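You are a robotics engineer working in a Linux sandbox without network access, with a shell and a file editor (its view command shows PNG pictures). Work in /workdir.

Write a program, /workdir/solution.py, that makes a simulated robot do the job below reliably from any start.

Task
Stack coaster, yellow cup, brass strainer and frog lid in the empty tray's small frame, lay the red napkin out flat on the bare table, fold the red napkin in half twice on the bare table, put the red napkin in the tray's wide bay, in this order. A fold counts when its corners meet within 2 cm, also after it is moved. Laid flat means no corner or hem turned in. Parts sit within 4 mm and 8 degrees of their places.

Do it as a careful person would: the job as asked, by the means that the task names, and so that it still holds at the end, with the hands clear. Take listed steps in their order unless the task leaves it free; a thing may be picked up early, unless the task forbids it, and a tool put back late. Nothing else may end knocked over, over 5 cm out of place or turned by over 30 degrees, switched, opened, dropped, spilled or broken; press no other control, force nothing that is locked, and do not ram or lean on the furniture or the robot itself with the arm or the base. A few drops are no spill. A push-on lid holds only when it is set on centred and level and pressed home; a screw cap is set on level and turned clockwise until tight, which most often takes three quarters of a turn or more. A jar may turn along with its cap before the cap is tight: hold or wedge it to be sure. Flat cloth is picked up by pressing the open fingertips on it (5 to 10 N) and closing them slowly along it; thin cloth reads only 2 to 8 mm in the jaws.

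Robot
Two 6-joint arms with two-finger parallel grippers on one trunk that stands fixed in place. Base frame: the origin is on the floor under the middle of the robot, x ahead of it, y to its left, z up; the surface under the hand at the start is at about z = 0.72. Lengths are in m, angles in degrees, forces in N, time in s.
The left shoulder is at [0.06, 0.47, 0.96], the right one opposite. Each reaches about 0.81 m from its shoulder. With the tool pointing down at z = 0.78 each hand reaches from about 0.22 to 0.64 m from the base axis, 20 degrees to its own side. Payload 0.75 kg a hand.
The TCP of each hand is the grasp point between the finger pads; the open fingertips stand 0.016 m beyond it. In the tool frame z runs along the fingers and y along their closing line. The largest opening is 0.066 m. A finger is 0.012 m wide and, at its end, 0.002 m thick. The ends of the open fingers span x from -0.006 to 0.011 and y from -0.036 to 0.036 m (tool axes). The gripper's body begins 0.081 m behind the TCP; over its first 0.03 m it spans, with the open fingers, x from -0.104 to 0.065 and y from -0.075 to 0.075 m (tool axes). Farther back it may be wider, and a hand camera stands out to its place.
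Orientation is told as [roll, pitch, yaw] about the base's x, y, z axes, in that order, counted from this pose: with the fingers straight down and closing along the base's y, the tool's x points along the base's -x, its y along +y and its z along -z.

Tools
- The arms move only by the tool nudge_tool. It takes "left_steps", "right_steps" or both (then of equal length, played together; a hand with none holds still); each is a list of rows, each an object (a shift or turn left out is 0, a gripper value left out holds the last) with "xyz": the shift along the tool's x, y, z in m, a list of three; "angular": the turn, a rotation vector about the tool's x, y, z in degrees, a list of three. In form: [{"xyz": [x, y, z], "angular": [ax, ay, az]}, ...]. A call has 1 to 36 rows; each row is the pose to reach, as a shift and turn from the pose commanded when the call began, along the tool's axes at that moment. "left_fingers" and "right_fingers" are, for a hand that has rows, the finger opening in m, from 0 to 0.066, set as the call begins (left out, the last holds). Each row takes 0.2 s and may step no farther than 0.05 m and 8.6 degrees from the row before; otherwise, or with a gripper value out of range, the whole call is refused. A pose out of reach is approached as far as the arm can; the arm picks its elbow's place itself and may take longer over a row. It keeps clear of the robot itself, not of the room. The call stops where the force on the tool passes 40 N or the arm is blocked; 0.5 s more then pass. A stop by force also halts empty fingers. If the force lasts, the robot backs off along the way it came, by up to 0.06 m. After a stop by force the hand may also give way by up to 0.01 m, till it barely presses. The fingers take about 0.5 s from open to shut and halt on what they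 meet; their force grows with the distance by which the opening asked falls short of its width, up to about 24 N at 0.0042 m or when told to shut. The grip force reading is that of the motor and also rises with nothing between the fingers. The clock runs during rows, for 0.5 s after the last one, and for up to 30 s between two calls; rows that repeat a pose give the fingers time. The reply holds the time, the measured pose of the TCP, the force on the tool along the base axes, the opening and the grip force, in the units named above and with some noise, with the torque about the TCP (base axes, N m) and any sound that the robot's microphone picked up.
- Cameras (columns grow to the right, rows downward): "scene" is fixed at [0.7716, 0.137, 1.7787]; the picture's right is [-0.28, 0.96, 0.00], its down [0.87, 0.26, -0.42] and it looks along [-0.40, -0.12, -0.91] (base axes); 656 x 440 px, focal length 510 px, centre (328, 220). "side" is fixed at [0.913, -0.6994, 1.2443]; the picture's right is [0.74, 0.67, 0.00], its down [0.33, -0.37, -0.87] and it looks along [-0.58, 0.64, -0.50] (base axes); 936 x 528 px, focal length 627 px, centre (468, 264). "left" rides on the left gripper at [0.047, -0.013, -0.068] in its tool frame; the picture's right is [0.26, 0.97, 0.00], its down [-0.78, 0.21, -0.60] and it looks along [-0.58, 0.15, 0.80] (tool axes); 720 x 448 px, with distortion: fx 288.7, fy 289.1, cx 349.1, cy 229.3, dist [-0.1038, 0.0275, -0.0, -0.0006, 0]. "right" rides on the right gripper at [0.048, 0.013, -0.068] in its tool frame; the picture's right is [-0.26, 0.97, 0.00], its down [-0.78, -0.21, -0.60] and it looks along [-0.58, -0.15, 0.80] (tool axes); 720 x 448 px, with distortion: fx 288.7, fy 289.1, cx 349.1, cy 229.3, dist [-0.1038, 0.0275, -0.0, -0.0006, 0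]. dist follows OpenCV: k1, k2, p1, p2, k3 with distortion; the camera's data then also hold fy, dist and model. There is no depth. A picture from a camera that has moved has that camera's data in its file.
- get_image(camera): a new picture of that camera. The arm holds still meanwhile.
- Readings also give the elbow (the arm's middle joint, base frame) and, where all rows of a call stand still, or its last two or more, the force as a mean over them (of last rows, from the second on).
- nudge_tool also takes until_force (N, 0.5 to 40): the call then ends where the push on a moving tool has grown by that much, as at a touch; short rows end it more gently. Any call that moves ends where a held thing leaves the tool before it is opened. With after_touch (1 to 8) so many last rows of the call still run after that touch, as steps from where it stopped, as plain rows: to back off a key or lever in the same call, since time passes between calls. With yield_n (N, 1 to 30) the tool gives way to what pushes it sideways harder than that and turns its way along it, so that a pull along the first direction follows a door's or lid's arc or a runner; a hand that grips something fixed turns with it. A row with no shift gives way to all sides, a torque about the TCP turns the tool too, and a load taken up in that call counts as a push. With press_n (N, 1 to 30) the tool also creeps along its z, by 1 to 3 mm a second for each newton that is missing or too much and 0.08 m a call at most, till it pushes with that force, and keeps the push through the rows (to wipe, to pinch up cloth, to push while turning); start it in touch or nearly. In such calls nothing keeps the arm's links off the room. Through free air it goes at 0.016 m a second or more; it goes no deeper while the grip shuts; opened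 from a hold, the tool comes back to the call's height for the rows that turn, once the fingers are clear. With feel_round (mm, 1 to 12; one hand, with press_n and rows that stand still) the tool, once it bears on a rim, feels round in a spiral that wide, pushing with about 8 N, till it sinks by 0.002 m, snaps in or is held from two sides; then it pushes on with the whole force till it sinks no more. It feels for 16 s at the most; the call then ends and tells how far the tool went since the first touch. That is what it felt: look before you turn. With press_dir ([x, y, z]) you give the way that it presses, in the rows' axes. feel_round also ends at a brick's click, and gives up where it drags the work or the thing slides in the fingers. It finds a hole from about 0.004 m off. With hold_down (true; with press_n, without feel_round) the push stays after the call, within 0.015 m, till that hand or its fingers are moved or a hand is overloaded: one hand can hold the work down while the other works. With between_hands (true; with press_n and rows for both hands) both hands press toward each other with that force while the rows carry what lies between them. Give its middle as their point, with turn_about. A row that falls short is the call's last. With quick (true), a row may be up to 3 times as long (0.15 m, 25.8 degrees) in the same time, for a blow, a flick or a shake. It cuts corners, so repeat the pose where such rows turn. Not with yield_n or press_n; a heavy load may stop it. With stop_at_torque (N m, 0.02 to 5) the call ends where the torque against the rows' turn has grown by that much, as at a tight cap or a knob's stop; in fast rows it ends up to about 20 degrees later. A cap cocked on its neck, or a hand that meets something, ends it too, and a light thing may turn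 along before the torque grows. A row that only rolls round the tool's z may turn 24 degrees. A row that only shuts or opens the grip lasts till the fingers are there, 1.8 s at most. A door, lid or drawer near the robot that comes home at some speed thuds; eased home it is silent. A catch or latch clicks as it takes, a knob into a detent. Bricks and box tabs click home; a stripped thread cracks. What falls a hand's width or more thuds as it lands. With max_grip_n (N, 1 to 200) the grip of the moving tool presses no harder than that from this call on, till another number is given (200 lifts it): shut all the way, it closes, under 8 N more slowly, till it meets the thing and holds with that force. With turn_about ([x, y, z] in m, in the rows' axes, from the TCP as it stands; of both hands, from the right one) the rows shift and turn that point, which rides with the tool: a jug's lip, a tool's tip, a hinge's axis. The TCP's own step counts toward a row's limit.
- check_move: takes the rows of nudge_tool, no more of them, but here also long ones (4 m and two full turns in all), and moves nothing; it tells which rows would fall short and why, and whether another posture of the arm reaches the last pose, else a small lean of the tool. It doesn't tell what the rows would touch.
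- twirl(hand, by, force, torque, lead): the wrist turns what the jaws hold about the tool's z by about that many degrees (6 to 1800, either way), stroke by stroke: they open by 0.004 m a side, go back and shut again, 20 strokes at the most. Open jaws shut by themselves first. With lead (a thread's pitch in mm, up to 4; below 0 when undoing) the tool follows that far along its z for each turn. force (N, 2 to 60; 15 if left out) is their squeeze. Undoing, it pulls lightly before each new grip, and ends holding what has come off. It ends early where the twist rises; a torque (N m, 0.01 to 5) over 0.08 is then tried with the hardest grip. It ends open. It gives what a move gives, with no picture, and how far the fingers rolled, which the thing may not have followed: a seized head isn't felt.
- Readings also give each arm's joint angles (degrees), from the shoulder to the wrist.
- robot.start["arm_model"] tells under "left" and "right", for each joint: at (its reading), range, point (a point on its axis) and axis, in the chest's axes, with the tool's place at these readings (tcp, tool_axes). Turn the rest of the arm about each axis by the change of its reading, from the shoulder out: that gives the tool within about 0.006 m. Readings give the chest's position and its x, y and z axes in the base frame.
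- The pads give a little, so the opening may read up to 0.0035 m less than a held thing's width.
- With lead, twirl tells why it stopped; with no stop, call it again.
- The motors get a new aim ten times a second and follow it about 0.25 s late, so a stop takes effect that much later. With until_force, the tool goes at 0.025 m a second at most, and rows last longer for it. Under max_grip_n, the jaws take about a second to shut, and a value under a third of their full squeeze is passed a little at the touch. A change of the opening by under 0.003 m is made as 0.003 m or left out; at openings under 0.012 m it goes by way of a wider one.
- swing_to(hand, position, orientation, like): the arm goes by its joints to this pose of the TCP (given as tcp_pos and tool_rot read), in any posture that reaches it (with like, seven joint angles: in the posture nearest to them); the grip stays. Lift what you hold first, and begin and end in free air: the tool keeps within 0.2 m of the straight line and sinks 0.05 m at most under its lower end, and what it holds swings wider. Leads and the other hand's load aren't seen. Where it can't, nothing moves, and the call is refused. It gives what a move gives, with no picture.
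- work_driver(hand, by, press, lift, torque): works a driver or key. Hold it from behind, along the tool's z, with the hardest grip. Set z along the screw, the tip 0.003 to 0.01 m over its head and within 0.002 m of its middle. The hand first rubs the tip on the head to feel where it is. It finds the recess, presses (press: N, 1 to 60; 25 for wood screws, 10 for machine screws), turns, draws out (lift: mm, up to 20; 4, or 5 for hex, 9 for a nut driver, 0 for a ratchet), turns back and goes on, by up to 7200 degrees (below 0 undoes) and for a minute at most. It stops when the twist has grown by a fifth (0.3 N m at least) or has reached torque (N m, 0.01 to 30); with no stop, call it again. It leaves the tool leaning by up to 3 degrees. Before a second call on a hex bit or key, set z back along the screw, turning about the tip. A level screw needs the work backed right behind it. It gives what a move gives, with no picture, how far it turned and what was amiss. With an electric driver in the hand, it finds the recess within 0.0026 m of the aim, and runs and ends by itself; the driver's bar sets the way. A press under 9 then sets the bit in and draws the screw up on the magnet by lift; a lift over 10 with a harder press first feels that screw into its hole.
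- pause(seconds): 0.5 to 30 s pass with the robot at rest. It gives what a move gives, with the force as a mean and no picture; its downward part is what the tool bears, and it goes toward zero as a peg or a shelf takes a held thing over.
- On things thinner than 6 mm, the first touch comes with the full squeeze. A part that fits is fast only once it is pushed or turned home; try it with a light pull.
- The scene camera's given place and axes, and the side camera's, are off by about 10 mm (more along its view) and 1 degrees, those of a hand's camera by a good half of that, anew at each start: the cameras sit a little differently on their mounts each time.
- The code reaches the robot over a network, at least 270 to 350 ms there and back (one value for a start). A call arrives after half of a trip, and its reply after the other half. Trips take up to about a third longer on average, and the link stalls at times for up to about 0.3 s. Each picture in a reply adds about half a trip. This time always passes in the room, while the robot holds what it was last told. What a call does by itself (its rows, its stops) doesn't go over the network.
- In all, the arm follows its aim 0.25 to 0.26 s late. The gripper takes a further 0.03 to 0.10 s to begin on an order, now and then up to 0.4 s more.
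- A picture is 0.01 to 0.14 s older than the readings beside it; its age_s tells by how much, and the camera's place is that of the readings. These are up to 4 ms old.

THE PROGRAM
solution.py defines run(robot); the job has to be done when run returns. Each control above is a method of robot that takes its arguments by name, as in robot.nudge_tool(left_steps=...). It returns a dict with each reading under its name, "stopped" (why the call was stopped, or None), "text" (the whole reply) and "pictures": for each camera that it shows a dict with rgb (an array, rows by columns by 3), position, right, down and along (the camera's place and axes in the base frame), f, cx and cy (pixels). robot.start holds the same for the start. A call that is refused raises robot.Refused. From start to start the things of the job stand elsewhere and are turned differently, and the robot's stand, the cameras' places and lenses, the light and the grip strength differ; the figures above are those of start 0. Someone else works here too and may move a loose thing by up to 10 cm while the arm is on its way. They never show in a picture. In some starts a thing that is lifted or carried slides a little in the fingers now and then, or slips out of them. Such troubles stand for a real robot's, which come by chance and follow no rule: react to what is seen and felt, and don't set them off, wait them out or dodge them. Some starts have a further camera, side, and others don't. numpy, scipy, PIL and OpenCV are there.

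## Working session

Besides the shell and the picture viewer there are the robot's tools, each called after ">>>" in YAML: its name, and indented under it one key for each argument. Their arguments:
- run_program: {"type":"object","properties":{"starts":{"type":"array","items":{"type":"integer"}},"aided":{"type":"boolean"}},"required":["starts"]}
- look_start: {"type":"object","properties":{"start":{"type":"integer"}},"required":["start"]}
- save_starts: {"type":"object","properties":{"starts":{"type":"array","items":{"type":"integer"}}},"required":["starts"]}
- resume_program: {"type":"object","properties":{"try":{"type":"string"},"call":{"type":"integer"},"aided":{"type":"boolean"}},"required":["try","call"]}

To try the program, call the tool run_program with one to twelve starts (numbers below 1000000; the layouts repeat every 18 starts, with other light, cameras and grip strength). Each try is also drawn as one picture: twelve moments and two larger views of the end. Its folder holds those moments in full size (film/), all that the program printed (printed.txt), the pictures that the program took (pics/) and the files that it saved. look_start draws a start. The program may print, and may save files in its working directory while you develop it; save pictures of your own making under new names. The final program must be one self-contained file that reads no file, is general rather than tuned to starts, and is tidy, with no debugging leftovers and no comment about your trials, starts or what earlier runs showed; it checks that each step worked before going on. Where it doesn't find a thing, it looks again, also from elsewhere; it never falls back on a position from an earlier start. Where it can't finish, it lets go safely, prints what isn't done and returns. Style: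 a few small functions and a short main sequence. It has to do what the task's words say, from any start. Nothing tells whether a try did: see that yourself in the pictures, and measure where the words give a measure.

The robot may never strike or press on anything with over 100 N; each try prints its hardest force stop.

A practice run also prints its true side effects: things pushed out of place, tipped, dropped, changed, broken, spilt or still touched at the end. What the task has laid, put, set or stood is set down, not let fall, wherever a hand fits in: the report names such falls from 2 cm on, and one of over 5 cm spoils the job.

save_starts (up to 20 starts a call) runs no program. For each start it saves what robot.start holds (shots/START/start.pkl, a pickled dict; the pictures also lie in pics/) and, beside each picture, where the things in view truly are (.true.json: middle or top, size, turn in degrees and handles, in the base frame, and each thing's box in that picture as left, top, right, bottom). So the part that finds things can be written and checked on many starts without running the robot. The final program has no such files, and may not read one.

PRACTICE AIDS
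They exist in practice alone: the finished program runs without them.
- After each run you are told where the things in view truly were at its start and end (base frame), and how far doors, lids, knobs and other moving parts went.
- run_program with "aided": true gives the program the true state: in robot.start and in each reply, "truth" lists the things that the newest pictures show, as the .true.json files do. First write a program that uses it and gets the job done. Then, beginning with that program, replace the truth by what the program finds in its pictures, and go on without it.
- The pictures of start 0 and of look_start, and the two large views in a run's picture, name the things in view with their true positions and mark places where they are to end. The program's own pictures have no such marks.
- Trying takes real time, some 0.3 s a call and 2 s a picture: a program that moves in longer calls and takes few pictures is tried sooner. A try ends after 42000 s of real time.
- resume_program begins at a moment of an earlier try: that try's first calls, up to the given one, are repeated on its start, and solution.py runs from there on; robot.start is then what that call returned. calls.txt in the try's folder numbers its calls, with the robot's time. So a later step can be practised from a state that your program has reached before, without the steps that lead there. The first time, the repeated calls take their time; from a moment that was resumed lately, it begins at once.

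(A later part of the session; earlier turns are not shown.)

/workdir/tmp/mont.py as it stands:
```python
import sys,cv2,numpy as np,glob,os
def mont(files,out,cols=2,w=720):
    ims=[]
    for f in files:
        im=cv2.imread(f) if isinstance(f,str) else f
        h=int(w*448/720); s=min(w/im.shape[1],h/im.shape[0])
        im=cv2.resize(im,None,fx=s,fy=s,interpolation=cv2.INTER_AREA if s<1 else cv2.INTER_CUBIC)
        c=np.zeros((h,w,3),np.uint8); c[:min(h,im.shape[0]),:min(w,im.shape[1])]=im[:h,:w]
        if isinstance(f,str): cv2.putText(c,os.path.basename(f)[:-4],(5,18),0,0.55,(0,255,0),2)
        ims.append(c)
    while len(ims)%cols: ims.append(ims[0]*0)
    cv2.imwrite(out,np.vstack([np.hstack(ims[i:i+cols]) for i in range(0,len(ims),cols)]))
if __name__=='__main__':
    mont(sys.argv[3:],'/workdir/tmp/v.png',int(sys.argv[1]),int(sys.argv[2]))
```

View /workdir/tmp/v.png

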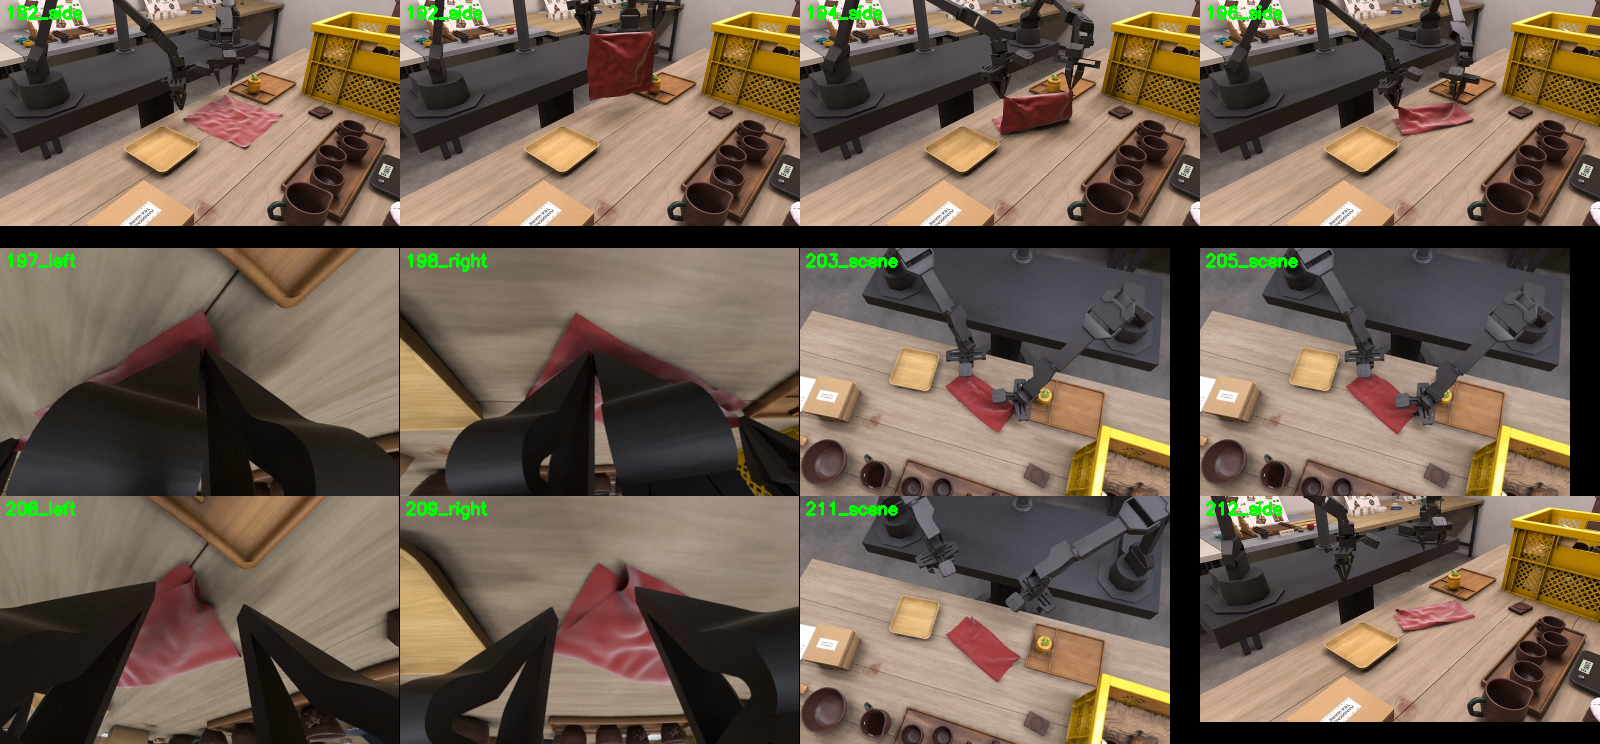

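```bash
cd /workdir && ls && ls src dev && wc -l src/*.py dev/*.py
```

```text
__pycache__
build.sh
dev
pics
res.sh
runs
shots
show.sh
solution.py
src
start0
tmp
dev:
cam.py
col.py
fit0.py
fit1.py
fit2.py
fric.py
hooks.py
kin.py
q.txt
sfm.py
x1.py
x2.py
x3.py
x4.py

src:
a_base.py
b_robot.py
c_vision.py
   88 src/a_base.py
  136 src/b_robot.py
   70 src/c_vision.py
   20 dev/cam.py
   17 dev/col.py
  102 dev/fit0.py
   58 dev/fit1.py
   72 dev/fit2.py
   21 dev/fric.py
  132 dev/hooks.py
   28 dev/kin.py
   28 dev/sfm.py
   22 dev/x1.py
   18 dev/x2.py
    7 dev/x3.py
   12 dev/x4.py
  831 total
```

```bash
cd /workdir && cat src/a_base.py src/b_robot.py src/c_vision.py
```

```text
"""Stacks a guest tea set in its tray, then lays out, folds and stows the napkin.

The scene camera finds things and checks each step; the hand cameras calibrate the arms
and measure close up. A hand's pose is that of the point between its fingertips.
Lengths are in metres and angles in degrees unless a comment says otherwise.
"""
import copy

import cv2
import numpy as np
from scipy import ndimage
from scipy.optimize import least_squares
from scipy.spatial.transform import Rotation

TABLE = 0.72                 # height of the table top
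TIP = 0.016                  # fingertips beyond the TCP
OPEN = 0.066                 # largest finger opening
UP = np.array([0.0, 0.0, 1.0])


class Trouble(Exception):
    """A step that could not be done."""


# ---------------------------------------------------------------- geometry

def turn(vector):
    """Rotation matrix of a rotation vector in radians."""
    return cv2.Rodrigues(np.asarray(vector, float))[0]


def frame(rotation=np.eye(3), position=(0, 0, 0)):
    pose = np.eye(4)
    pose[:3, :3], pose[:3, 3] = rotation, position
    return pose


def level(position, yaw=0.0):
    return frame(turn(UP * np.radians(yaw)), position)


def hand_pose(tip, yaw=0.0, lean=0.0):
    """Fingers down, closing across the heading yaw and leaning toward it."""
    return level(tip, yaw) @ frame(turn([0, -np.radians(lean), 0]) @ np.diag([-1.0, 1, -1]))


def shifted(pose, by):
    return frame(position=by) @ pose


def apply(pose, points):
    return np.asarray(points) @ pose[:3, :3].T + pose[:3, 3]


def gap(a, b):
    """Shift and rotation vector (radians) from pose a to pose b, in base axes."""
    return b[:3, 3] - a[:3, 3], Rotation.from_matrix(b[:3, :3] @ a[:3, :3].T).as_rotvec()


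def between(a, b, share):
    shift, spin = gap(a, b)
    return frame(turn(spin * share) @ a[:3, :3], a[:3, 3] + shift * share)


def norm(v):
    return np.linalg.norm(v, axis=-1)


def unit(v):
    return v / (norm(v)[..., None] + 1e-12)


def heading(v):
    return np.degrees(np.arctan2(v[1], v[0]))


def toward(yaw):
    return np.array([np.cos(np.radians(yaw)), np.sin(np.radians(yaw)), 0.0])


def wrap(angle, period=360):
    return (angle + period / 2) % period - period / 2


def at_height(point, height):
    return np.array([point[0], point[1], TABLE + height])


# ---------------------------------------------------------------- the robot

class Arm:
    """Kinematics of one arm, with the errors that its readings do not show."""

    JOINTS = [0, 1, 3, 4, 5, 6]
    # Spread of the errors: joint zeros (radians), base shift, camera shift and turn.
    SPREAD = np.array([.012, .008, .008, .04, .04, .05] + [.006] * 3 + [.004] * 3 + [.008] * 3)

    def __init__(self, side, start):
        model, chest = start["arm_model"][side], np.array(start["chest position"])
        self.side = side
        self.zero = np.radians(model["at"])[self.JOINTS]
        self.limits = np.radians(model["range"])[self.JOINTS]
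        self.points = np.array(model["point"])[self.JOINTS] + chest
        self.axes = unit(np.array(model["axis"])[self.JOINTS])
        tool = Rotation.from_matrix(np.array(model["tool_axes"]).T).as_matrix()
        self.tool = frame(tool, model["tcp"] + chest) @ frame(position=UP * TIP)
        self.shoulder = self.points[1]
        self.error = np.zeros(len(self.SPREAD))
        self.note(start)
        self.sent, self.trim = self.read, np.zeros(6)

    def note(self, reply):
        angles = Rotation.from_euler("xyz", reply[self.side + "_tool_rot"], degrees=True)
        tcp = frame(angles.as_matrix() @ np.diag([-1.0, 1, -1]), reply[self.side + "_tcp_pos"])
        self.read = tcp @ frame(position=UP * TIP)
        self.joints = np.radians(reply[self.side + "_joint angles"])[self.JOINTS]
        self.width = reply[self.side + "_grip_width"]

    def chain(self, joints):
        """The hand's pose, and a point and the axis of each joint."""
        pose, points, axes = np.eye(4), [], []
        for point, axis, angle in zip(self.points, self.axes, joints - self.zero):
            points.append(apply(pose, point))
            axes.append(pose[:3, :3] @ axis)
            spin = turn(axis * angle)
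            pose = pose @ frame(spin, point - spin @ point)
        return pose @ self.tool, np.array(points), np.array(axes)

    def solve(self, pose, joints):
        """Joint angles near the given ones for a pose, and how far they miss it."""
        for _ in range(25):
            now, points, axes = self.chain(joints)
            miss = np.concatenate(gap(now, pose))
            if norm(miss) < 2e-5:
                break
            slope = np.hstack([np.cross(axes, now[:3, 3] - points), axes]).T
            step = slope.T @ np.linalg.solve(slope @ slope.T + 1e-4 * np.eye(6), miss)
            joints = np.clip(joints + step / max(1, 2 * norm(step)), *self.limits.T)
        return joints, norm(miss)

    def correction(self, joints, error):
        """Takes a pose as read at these joint angles to the true one."""
        true = shifted(self.chain(joints + error[:6])[0], error[6:9])
        return true @ np.linalg.inv(self.chain(joints)[0])

    @property
    def pose(self):
        return self.correction(self.joints, self.error) @ self.read

    @property
    def tip(self):
        return self.pose[:3, 3]

    @property
    def aim(self):
        return self.correction(self.joints, self.error) @ self.sent

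    def as_read(self, poses):
        """The poses to command so that the hand truly takes the given ones."""
        joints, out = self.joints + self.error[:6], []
        for pose in poses:
            joints, _ = self.solve(shifted(pose, -self.error[6:9]), joints)
            out.append(np.linalg.inv(self.correction(joints - self.error[:6], self.error)) @ pose)
        return out


class Rig:
    """Both arms and the cameras."""

    def __init__(self, robot):
        self.robot = robot
        self.left, self.right = Arm("left", robot.start), Arm("right", robot.start)
        self.arms = (self.left, self.right)

    def move(self, paths, speed=0.18, rest=0, grip=None, **options):
        """Takes each hand through its list of poses, in step. True unless it was stopped."""
        lasts, dense = {arm: arm.aim for arm in paths}, {arm: [] for arm in paths}
        for goals in zip(*paths.values()):
            goals = dict(zip(paths, goals))
            gaps = [gap(lasts[arm], goals[arm]) for arm in paths]
            count = max(max(norm(s) / (0.2 * speed), np.degrees(norm(r)) / 7) for s, r in gaps)
            count = max(1, int(np.ceil(count)))
            for arm in paths:
                dense[arm] += [between(lasts[arm], goals[arm], (k + 1) / count) for k in range(count)]
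            lasts = goals
        dense = {arm: arm.as_read(poses + poses[-1:] * rest) for arm, poses in dense.items()}
        for first in range(0, len(dense[next(iter(paths))]), 36):
            if not self.send({arm: poses[first:first + 36] for arm, poses in dense.items()}, grip, options):
                return False
        return True

    def send(self, commands, grip, options):
        call = dict(options)
        for arm, poses in commands.items():
            rows = [np.linalg.inv(arm.sent) @ pose for pose in poses]
            rows = [frame(position=UP * TIP) @ row @ frame(position=-UP * TIP) for row in rows]
            call[arm.side + "_steps"] = [
                {"xyz": row[:3, 3].tolist(),
                 "angular": Rotation.from_matrix(row[:3, :3]).as_rotvec(degrees=True).tolist()}
                for row in rows]
            if grip is not None:
                call[arm.side + "_fingers"] = float(grip)
        reply = self.robot.nudge_tool(**call)
        for arm in self.arms:
            arm.note(reply)
        short = bool(reply["stopped"]) or "out of reach" in reply["text"]
        for arm, poses in commands.items():
            arm.sent = arm.read if short or "press_n" in options else poses[-1]
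        return not short

    def settle(self, goals, within=0.001, tries=4):
        """Leads the commands on until the lagging hands stand at their goals."""
        for _ in range(tries):
            gaps = {arm: gap(arm.pose, goal) for arm, goal in goals.items()}
            if all(norm(s) < within and norm(r) < 10 * within for s, r in gaps.values()):
                return True
            self.move({arm: [frame(turn(r) @ arm.aim[:3, :3], arm.aim[:3, 3] + s)]
                       for arm, (s, r) in gaps.items()}, speed=0.05, rest=1)
        return False

    def fingers(self, arms, width, rows=3, **options):
        self.send({arm: [arm.sent] * rows for arm in arms}, width, options)




# ---------------------------------------------------------------- pictures

class Stand:
    """The scene camera's mount: its shift and turn from the given place."""

    SPREAD = np.array([.015] * 3 + [.025] * 3)
    side = "scene"

    def __init__(self):
        self.error = np.zeros(6)


class View:
    """One picture, and the way between its pixels and the base frame."""

    def __init__(self, picture, mount):
        self.rgb, self.mount = np.asarray(picture["rgb"]), mount
        axes = np.array([picture["right"], picture["down"], picture["along"]]).T
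        self.given = frame(Rotation.from_matrix(axes).as_matrix(), picture["position"])
        self.lens = np.array([[picture["f"], 0, picture["cx"]],
                              [0, picture.get("fy", picture["f"]), picture["cy"]], [0, 0, 1.0]])
        self.warp = np.array(picture.get("dist", np.zeros(5)), float)
        if isinstance(mount, Arm):
            self.joints, self.read, self.width = mount.joints, mount.read, mount.width
        self.pose = self.place(mount.error)

    def place(self, error):
        """The camera's pose, given the errors of what it is mounted on."""
        carrier, seat = np.eye(4), self.given
        if isinstance(self.mount, Arm):
            carrier = self.mount.correction(self.joints, error) @ self.read
            seat = np.linalg.inv(self.read) @ self.given
        return carrier @ frame(turn(error[-3:]) @ seat[:3, :3], seat[:3, 3] + error[-6:-3])

    def project(self, points, pose=None):
        """Pixels of points; those far outside the field of view stay far outside."""
        pose = self.pose if pose is None else pose
        seen = (np.asarray(points) - pose[:3, 3]) @ pose[:3, :3]
        depth = np.maximum(seen[..., 2], 1e-3)
        x, y = seen[..., 0] / depth, seen[..., 1] / depth
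        k1, k2, p1, p2, k3 = self.warp
        r = np.minimum(x * x + y * y, 4)
        gain = 1 + r * (k1 + r * (k2 + r * k3))
        u = x * gain + 2 * p1 * x * y + p2 * (r + 2 * x * x)
        v = y * gain + 2 * p2 * x * y + p1 * (r + 2 * y * y)
        return np.stack([u, v], -1) * self.lens[[0, 1], [0, 1]] + self.lens[:2, 2]

    def rays(self, pixels):
        pixels = np.asarray(pixels, float).reshape(-1, 1, 2)
        flat = cv2.undistortPointsIter(pixels, self.lens, self.warp, None, None, (3, 30, 1e-9))[:, 0]
        return unit(np.c_[flat, np.ones(len(flat))] @ self.pose[:3, :3].T)

    def ground(self, pixels, height=0.0):
        """Where the pixels' rays meet a level plane this high over the table."""
        rays, eye = self.rays(pixels), self.pose[:3, 3]
        return eye + rays * ((TABLE + height - eye[2]) / np.minimum(rays[:, 2], -1e-3))[:, None]

    def sample(self, image, points):
        """The image's values at a grid of points; zero outside it."""
        pixels = np.clip(self.project(points), -9, 9999).astype(np.float32)
        return cv2.remap(image, pixels[..., 0], pixels[..., 1], cv2.INTER_LINEAR)


def tints(rgb, blur=0.7):
    """Per pixel: log of red over green, of green over blue and of the brightness."""
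    soft = cv2.GaussianBlur(rgb.astype(np.float32), (0, 0), blur) + 8
    logs = np.log(soft)
    return np.dstack([logs[..., 0] - logs[..., 1], logs[..., 1] - logs[..., 2], np.log(soft.mean(2))])
```

```bash
cd /workdir && cat dev/hooks.py dev/x4.py; cat build.sh show.sh res.sh
```

```text
# ---- dev hooks
import re, pickle, os, time, builtins, traceback
np.set_printoptions(precision=4,suppress=True,linewidth=200)
T0=time.time(); LOGF=open('dev.txt','w')
def log(*a):
    print(*a,file=LOGF); LOGF.flush()
class Spy:
    def __init__(s,robot):
        s.r=robot; s.start=robot.start; s.Refused=robot.Refused; s.n=0; s.T={}; s.last=robot.start; s.see(robot.start); s.pics=[]
    def see(s,r):
        for t in r.get('truth',[]) or []: s.T[t['name']]=t
    def nudge_tool(s,**k):
        s.n+=1; r=s.r.nudge_tool(**k); s.see(r); s.last=r
        hs=[h for h in ('left','right') if h+'_steps' in k]
        log(f"#{s.n} t={r['t']} rt={time.time()-T0:.0f}",len(k[hs[0]+'_steps']),{a:b for a,b in k.items() if 'steps' not in a},*[f"{h[0]}:{r[h+'_tcp_pos']}{r[h+'_tool_rot']} F{r[h+'_force']} w{r[h+'_grip_width']}" for h in hs],r['stopped'] or '',[l for l in r['text'].split('\n') if not re.match(r't:|(left|right)_(tcp_pos|tool_rot|force|torque|grip_width|grip_force|joint angles|elbow):|chest |stops so|\w+ joints allow',l)] or '')
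        return r
    def get_image(s,**k):
        s.n+=1; r=s.r.get_image(**k); s.see(r); log(f'#{s.n} pic',k)
        s.pics.append((s.n,k['camera'],{a:b for a,b in s.last.items() if a not in('pictures','arm_model')},{a:b for a,b in r['pictures'][k['camera']].items() if a!='rgb'},r.get('truth')))
        return r
    def __getattr__(s,a):
        def f(**k):
            s.n+=1; r=getattr(s.r,a)(**k); log(f'#{s.n}',a,r['text'][:300] if a=='check_move' else ''); return r
        return f
def load_cal(rig,run):
    for arm in rig.arms:
        p=pickle.load(open(f'/workdir/{run}/p2_{arm.side}.pkl','rb'))[0]
        arm.error=np.r_[p[:6],p[18:21],p[6:12]]
        arm.error[4]+=p[16]*0.0
def nap(R,*cams):
    for c in cams or ['scene']: R.get_image(camera=c)
    t=R.T['red napkin']; log('NAP',t['own_corners'],t['lies_open'],t['top_z']); return np.array(t['own_corners'])
def devrig(robot,run='runs/003_start0',start=0):
    R=Spy(robot)
    if 'arm_model' not in R.start:
        log('no arm model'); R.start=dict(R.start); R.start['arm_model']=pickle.load(open(f'/workdir/shots/{start}/start.pkl','rb'))['arm_model']
    rig=Rig(R)
    if run: load_cal(rig,run)
    return R,rig
def tpinch(R,rig,A,p,yaw,lean=0,w=.05,press=7,floor=0,pics=False,shut=0,**k):
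    g=hand_pose(at_height(p,floor),yaw,lean)
    rig.move({A:[shifted(g,UP*.08),shifted(g,UP*.04)]},grip=w); rig.settle({A:shifted(g,UP*.04)},.002,1)
    rig.move({A:[shifted(g,UP*.003)]},speed=.05); log('down',(A.tip-g[:3,3])*1000)
    d=(-A.pose[2,:3]).tolist()
    rig.send({A:[A.sent]*4},None,dict(press_n=press,press_dir=d)); log('pressed',(A.tip-g[:3,3])*1000)
    if pics: R.get_image(camera=A.side)
    rig.send({A:[A.sent]*2},shut,dict(press_n=press,press_dir=d,**k)); log('shut',(A.tip-g[:3,3])*1000)
    if pics: R.get_image(camera=A.side)
    return g
def both(rig,x,z,half,lean,yc=0.0,yaw=45): return {rig.left:hand_pose([x,yc+half,TABLE+z],-yaw,lean),rig.right:hand_pose([x,yc-half,TABLE+z],yaw,lean)}
def go(rig,*ps,**k): rig.move({a:[p[a] for p in ps] for a in ps[0]},**k)
def diag(c,i):
    d=unit(unit((c[i-1]-c[i])*[1,1,0])+unit((c[(i+1)%4]-c[i])*[1,1,0])); return d
def pinch2(R,rig,G,w=.03,press=7,pics=False):
    go(rig,{a:shifted(g,UP*.07) for a,g in G.items()},{a:shifted(g,UP*.03) for a,g in G.items()},grip=w); rig.settle({a:shifted(g,UP*.03) for a,g in G.items()},.002,1)
    go(rig,{a:shifted(g,UP*-.001) for a,g in G.items()},speed=.05)
    for a,g in G.items():
        log('down',a.side,(a.tip-g[:3,3])*1000); d=(-a.pose[2,:3]).tolist()
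        rig.send({a:[a.sent]*4},None,dict(press_n=press,press_dir=d))
        if pics: R.get_image(camera=a.side)
        rig.send({a:[a.sent]*5},0,dict(press_n=press,press_dir=d)); log('shut',(a.tip-g[:3,3])*1000,a.width)
        if pics: R.get_image(camera=a.side)
    return all(a.width>.001 for a in G)
def down(a): return (-a.pose[2,:3]).tolist()
def land(rig,a,g,n,w=None,**k):
    rig.move({a:[shifted(g,UP*.07),shifted(g,UP*.02)]},grip=w); rig.move({a:[shifted(g,UP*-.002)]},speed=.05)
    rig.send({a:[a.sent]*4},None,dict(press_n=n,press_dir=down(a),**k))
def sides(c): return (norm((c-np.roll(c,-1,0))[:,:2])*1000).round(), (norm((c-np.roll(c,2,0))[:2,:2])*1000).round()
def hview(R,arm): return View(R.get_image(camera=arm.side)['pictures'][arm.side],arm)
def redpts(v,h=.002):
    t=tints(v.rgb); m=((t[...,0]-t[...,1]>.22)&(v.rgb[...,0]>50)&(t[...,1]<.08)).astype(np.uint8); m=cv2.morphologyEx(m,cv2.MORPH_OPEN,np.ones((3,3)))
    cs=cv2.findContours(m,cv2.RETR_EXTERNAL,cv2.CHAIN_APPROX_NONE)[0]
    return v.ground(max(cs,key=cv2.contourArea)[:,0],h)
def popq():
    L=open('/workdir/dev/q.txt').read().strip().split('\n'); open('/workdir/dev/q.txt','w').write('\n'.join(L[1:])+'\n'); log('RES Q',L[0]); return eval(L[0])
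def pinch1(R,rig,a,g,w,press,slow=0,pic=False):
    rig.move({a:[shifted(g,UP*.07),shifted(g,UP*.025)]},grip=w); rig.settle({a:shifted(g,UP*.025)},.002,1)
    rig.move({a:[shifted(g,UP*-.001)]},speed=.05); d0=(a.tip-g[:3,3])*1000
    rig.send({a:[a.sent]*4},None,dict(press_n=press,press_dir=down(a))); d1=(a.tip-g[:3,3])*1000
    if pic: R.get_image(camera=a.side)
    if slow:
        rig.send({a:[a.sent]*9},0,dict(press_n=press,press_dir=down(a),max_grip_n=slow)); w1=a.width
        rig.send({a:[a.sent]*2},0,dict(max_grip_n=200))
    else: rig.send({a:[a.sent]*5},0,dict(press_n=press,press_dir=down(a))); w1=0
    log('RES pinch',a.side,d0.round(),d1.round(),((a.tip-g[:3,3])*1000).round(),'w',w1,a.width)
    if pic: R.get_image(camera=a.side)
def epose(tip,out,side,roll=0,lean=0):
    """closing along heading `out` (toward the outer finger); side=+1: heading is out+90"""
    g=hand_pose(tip,out+90*side,lean); return frame(turn(toward(out+90)*np.radians(roll))@g[:3,:3],tip)
def scoop_pose(a,edge,out,side,roll,lean,w,gap_):
    g=epose(np.zeros(3),out,side,roll,lean); ends=apply(g,[[x,y,0] for x in(-.006,.011) for y in(-w/2,w/2)])
    low=ends[np.argmin(ends[:,2])]; mid=apply(g,[.011 if lean>3 else -.006 if lean<-3 else .0025,0,0])
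    p=np.array(edge)+toward(out)*(gap_-w/2)-mid
    return shifted(g,[p[0],p[1],TABLE-low[2]+(.003 if a.side=='right' else -.001)])
EDGE=.011; FLOOR={'left':.0005,'right':.005}
def cpose(p,yaw,lean):
    g=hand_pose(np.zeros(3),yaw,lean); return shifted(g,np.array(p)-apply(g,[EDGE,0,0]))
def spose(a,corner,yaw,lean,bite,z=0):
    for le in np.arange(lean,61,2.):
        inn=min(.017,.003/np.tan(np.radians(max(le,1))))
        g=cpose(at_height(np.array([corner[0],corner[1],0])+toward(yaw)*(bite-inn),FLOOR[a.side]+z),yaw,le)
        if norm(apply(g,[0,0,-.216])-a.shoulder)<.572: return g
    log('RES FAR',a.side,corner,yaw,z); return g
def sweep(R,rig,G,w=.05,press=6,pic=False):
    go(rig,{a:shifted(g,UP*.06) for a,g in G.items()},{a:shifted(g,UP*.025) for a,g in G.items()},grip=w); rig.settle({a:shifted(g,UP*.025) for a,g in G.items()},.002,1)
    go(rig,{a:shifted(a.aim,UP*-.027) for a,g in G.items()},speed=.06)
    for a,g in G.items():
        d0=(a.tip-g[:3,3])*1000
        rig.send({a:[a.sent]*3},None,dict(press_n=press,press_dir=down(a))); d1=(a.tip-g[:3,3])*1000
        if pic: R.get_image(camera=a.side)
        rig.send({a:[a.sent]*2},0,dict(press_n=press,press_dir=down(a)))
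        log('RES sweep',a.side,d0.round(),d1.round(),((a.tip-g[:3,3])*1000).round(),'w',a.width)
        if pic: R.get_image(camera=a.side)
    return all(a.width>.0006 for a in G)
def pair(rig,mid,psi,half,z,lean,bite=.023,spread=45):
    """poses that put the held corners at mid +- half across heading psi"""
    mid=np.array([mid[0],mid[1],0]); le=lean if np.ndim(lean) else (lean,lean)
    return {a:spose(a,mid+s*half*toward(psi+90),psi-s*spread,l,bite,z) for a,s,l in zip(rig.arms,(1,-1),le)}
def seecorner(R,a,guess,yaw,h=.004,r=.05):
    P=redpts(hview(R,a),h); P=P[norm((P-guess)[:,:2])<r]; p=P[np.argmin(P@toward(yaw))]; log('RES see',a.side,((p-guess)*1000).round()[:2]); return p
def cfold(R,rig,mid,psi,half,lean,bite,targets,lift,spread=45):
    mid=np.array([*mid,0]); P=lambda s,z,l=lean:pair(rig,mid+toward(psi)*s,psi,half,z,l,bite,spread)
    go(rig,*lift,P(-.04,.29),speed=.14); nap(R,'side')
    go(rig,P(-.02,.245),P(.05,.22),P(.09,.17),P(.115,.12),speed=.1); c=nap(R,'side')
    T=targets(c); mid=(T[0]+T[1])/2*[1,1,0]; psi=heading(T[0]-T[1])-90; log('RES free',T,psi,norm(T[0]-T[1]))
    Q=lambda z:{a:spose(a,t,psi-s*spread,l,bite,z) for a,t,s,l in zip(rig.arms,T,(1,-1),np.broadcast_to(lean,2))}
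    go(rig,P(.065,.105),P(.025,.07),Q(.035),speed=.08); c=nap(R,'side','left','right')
    T=targets(c); log('RES free',T)
    go(rig,Q(.012),speed=.05); rig.settle(Q(.007),.002,2); c=nap(R); log('RES at',[((a.tip-g[:3,3])*1000).round() for a,g in Q(0).items()])
    rig.fingers(rig.arms,.014,1); nap(R)
    go(rig,{a:shifted(a.aim,UP*.05) for a in rig.arms},speed=.06); rig.fingers(rig.arms,.05,1); nap(R,'left','right')
    return mid,psi
def run(robot):
    R,rig=devrig(robot); L,A=rig.arms
    P=lambda x,z,l,h=.135:pair(rig,[x,0],0,h,z,l)
    go(rig,P(.585,.245,50),P(.50,.215,35),P(.42,.16,20),P(.35,.08,10),P(.305,.025,10),P(.295,.003,10),speed=.1); nap(R)
    rig.fingers([L,A],.045,1)
    go(rig,P(.295,.06,10)); c=nap(R,'side'); log('RES',sides(c))
    if sides(c)[0].min()<245: return
    if not sweep(R,rig,{L:spose(L,c[1],-45,10,.023),A:spose(A,c[2],45,10,.023)}): return
    H=.132
    lift=[pair(rig,[.30,0],0,H,.05,10),pair(rig,[.33,0],0,H,.18,10),pair(rig,[.34,.02],-15,H,.29,10)]
    mid,psi=cfold(R,rig,[.362,.035],-30,H,10,.023,lambda c:(c[0],c[3]),lift)
    go(rig,pair(rig,mid,psi,H,.14,10),{L:hand_pose([.30,.15,.90],-40,0),A:hand_pose([.24,-.22,.88],45,0)}); c=nap(R,'scene','side'); log('RES err',(c[1]-c[0])*1000,(c[2]-c[3])*1000)
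#!/bin/sh
# usage: build.sh [dev main]; without argument: the final program
cd /workdir
if [ -n "$1" ]; then cat src/*.py dev/hooks.py "$@" > solution.py; else cat src/*.py > solution.py; fi
python3 -m py_compile solution.py && wc -l solution.py
#!/bin/sh
# show.sh [n pics] [cols] [width] [grep pattern]: last run's log and pictures
cd /workdir; r=$(ls -d runs/* | tail -1); echo $r
grep -E "${4:-.}" $r/dev.txt | cut -c1-200
python3 tmp/mont.py ${2:-3} ${3:-520} $(ls $r/pics/*.png | tail -${1:-9})
#!/bin/sh
# res.sh N [pattern of pics] [n pics per run] [cols] [width]: results of the last N runs
cd /workdir; f=""
for r in $(ls -d runs/* | tail -$1); do echo $r; grep -E "^RES|Error|Trouble" $r/dev.txt $r/printed.txt -h | cut -c1-220; f="$f $(ls $r/pics/*.png | grep -E "${2:-side|left|right}" | tail -${3:-3})"; done
python3 tmp/mont.py ${4:-3} ${5:-480} $f
```

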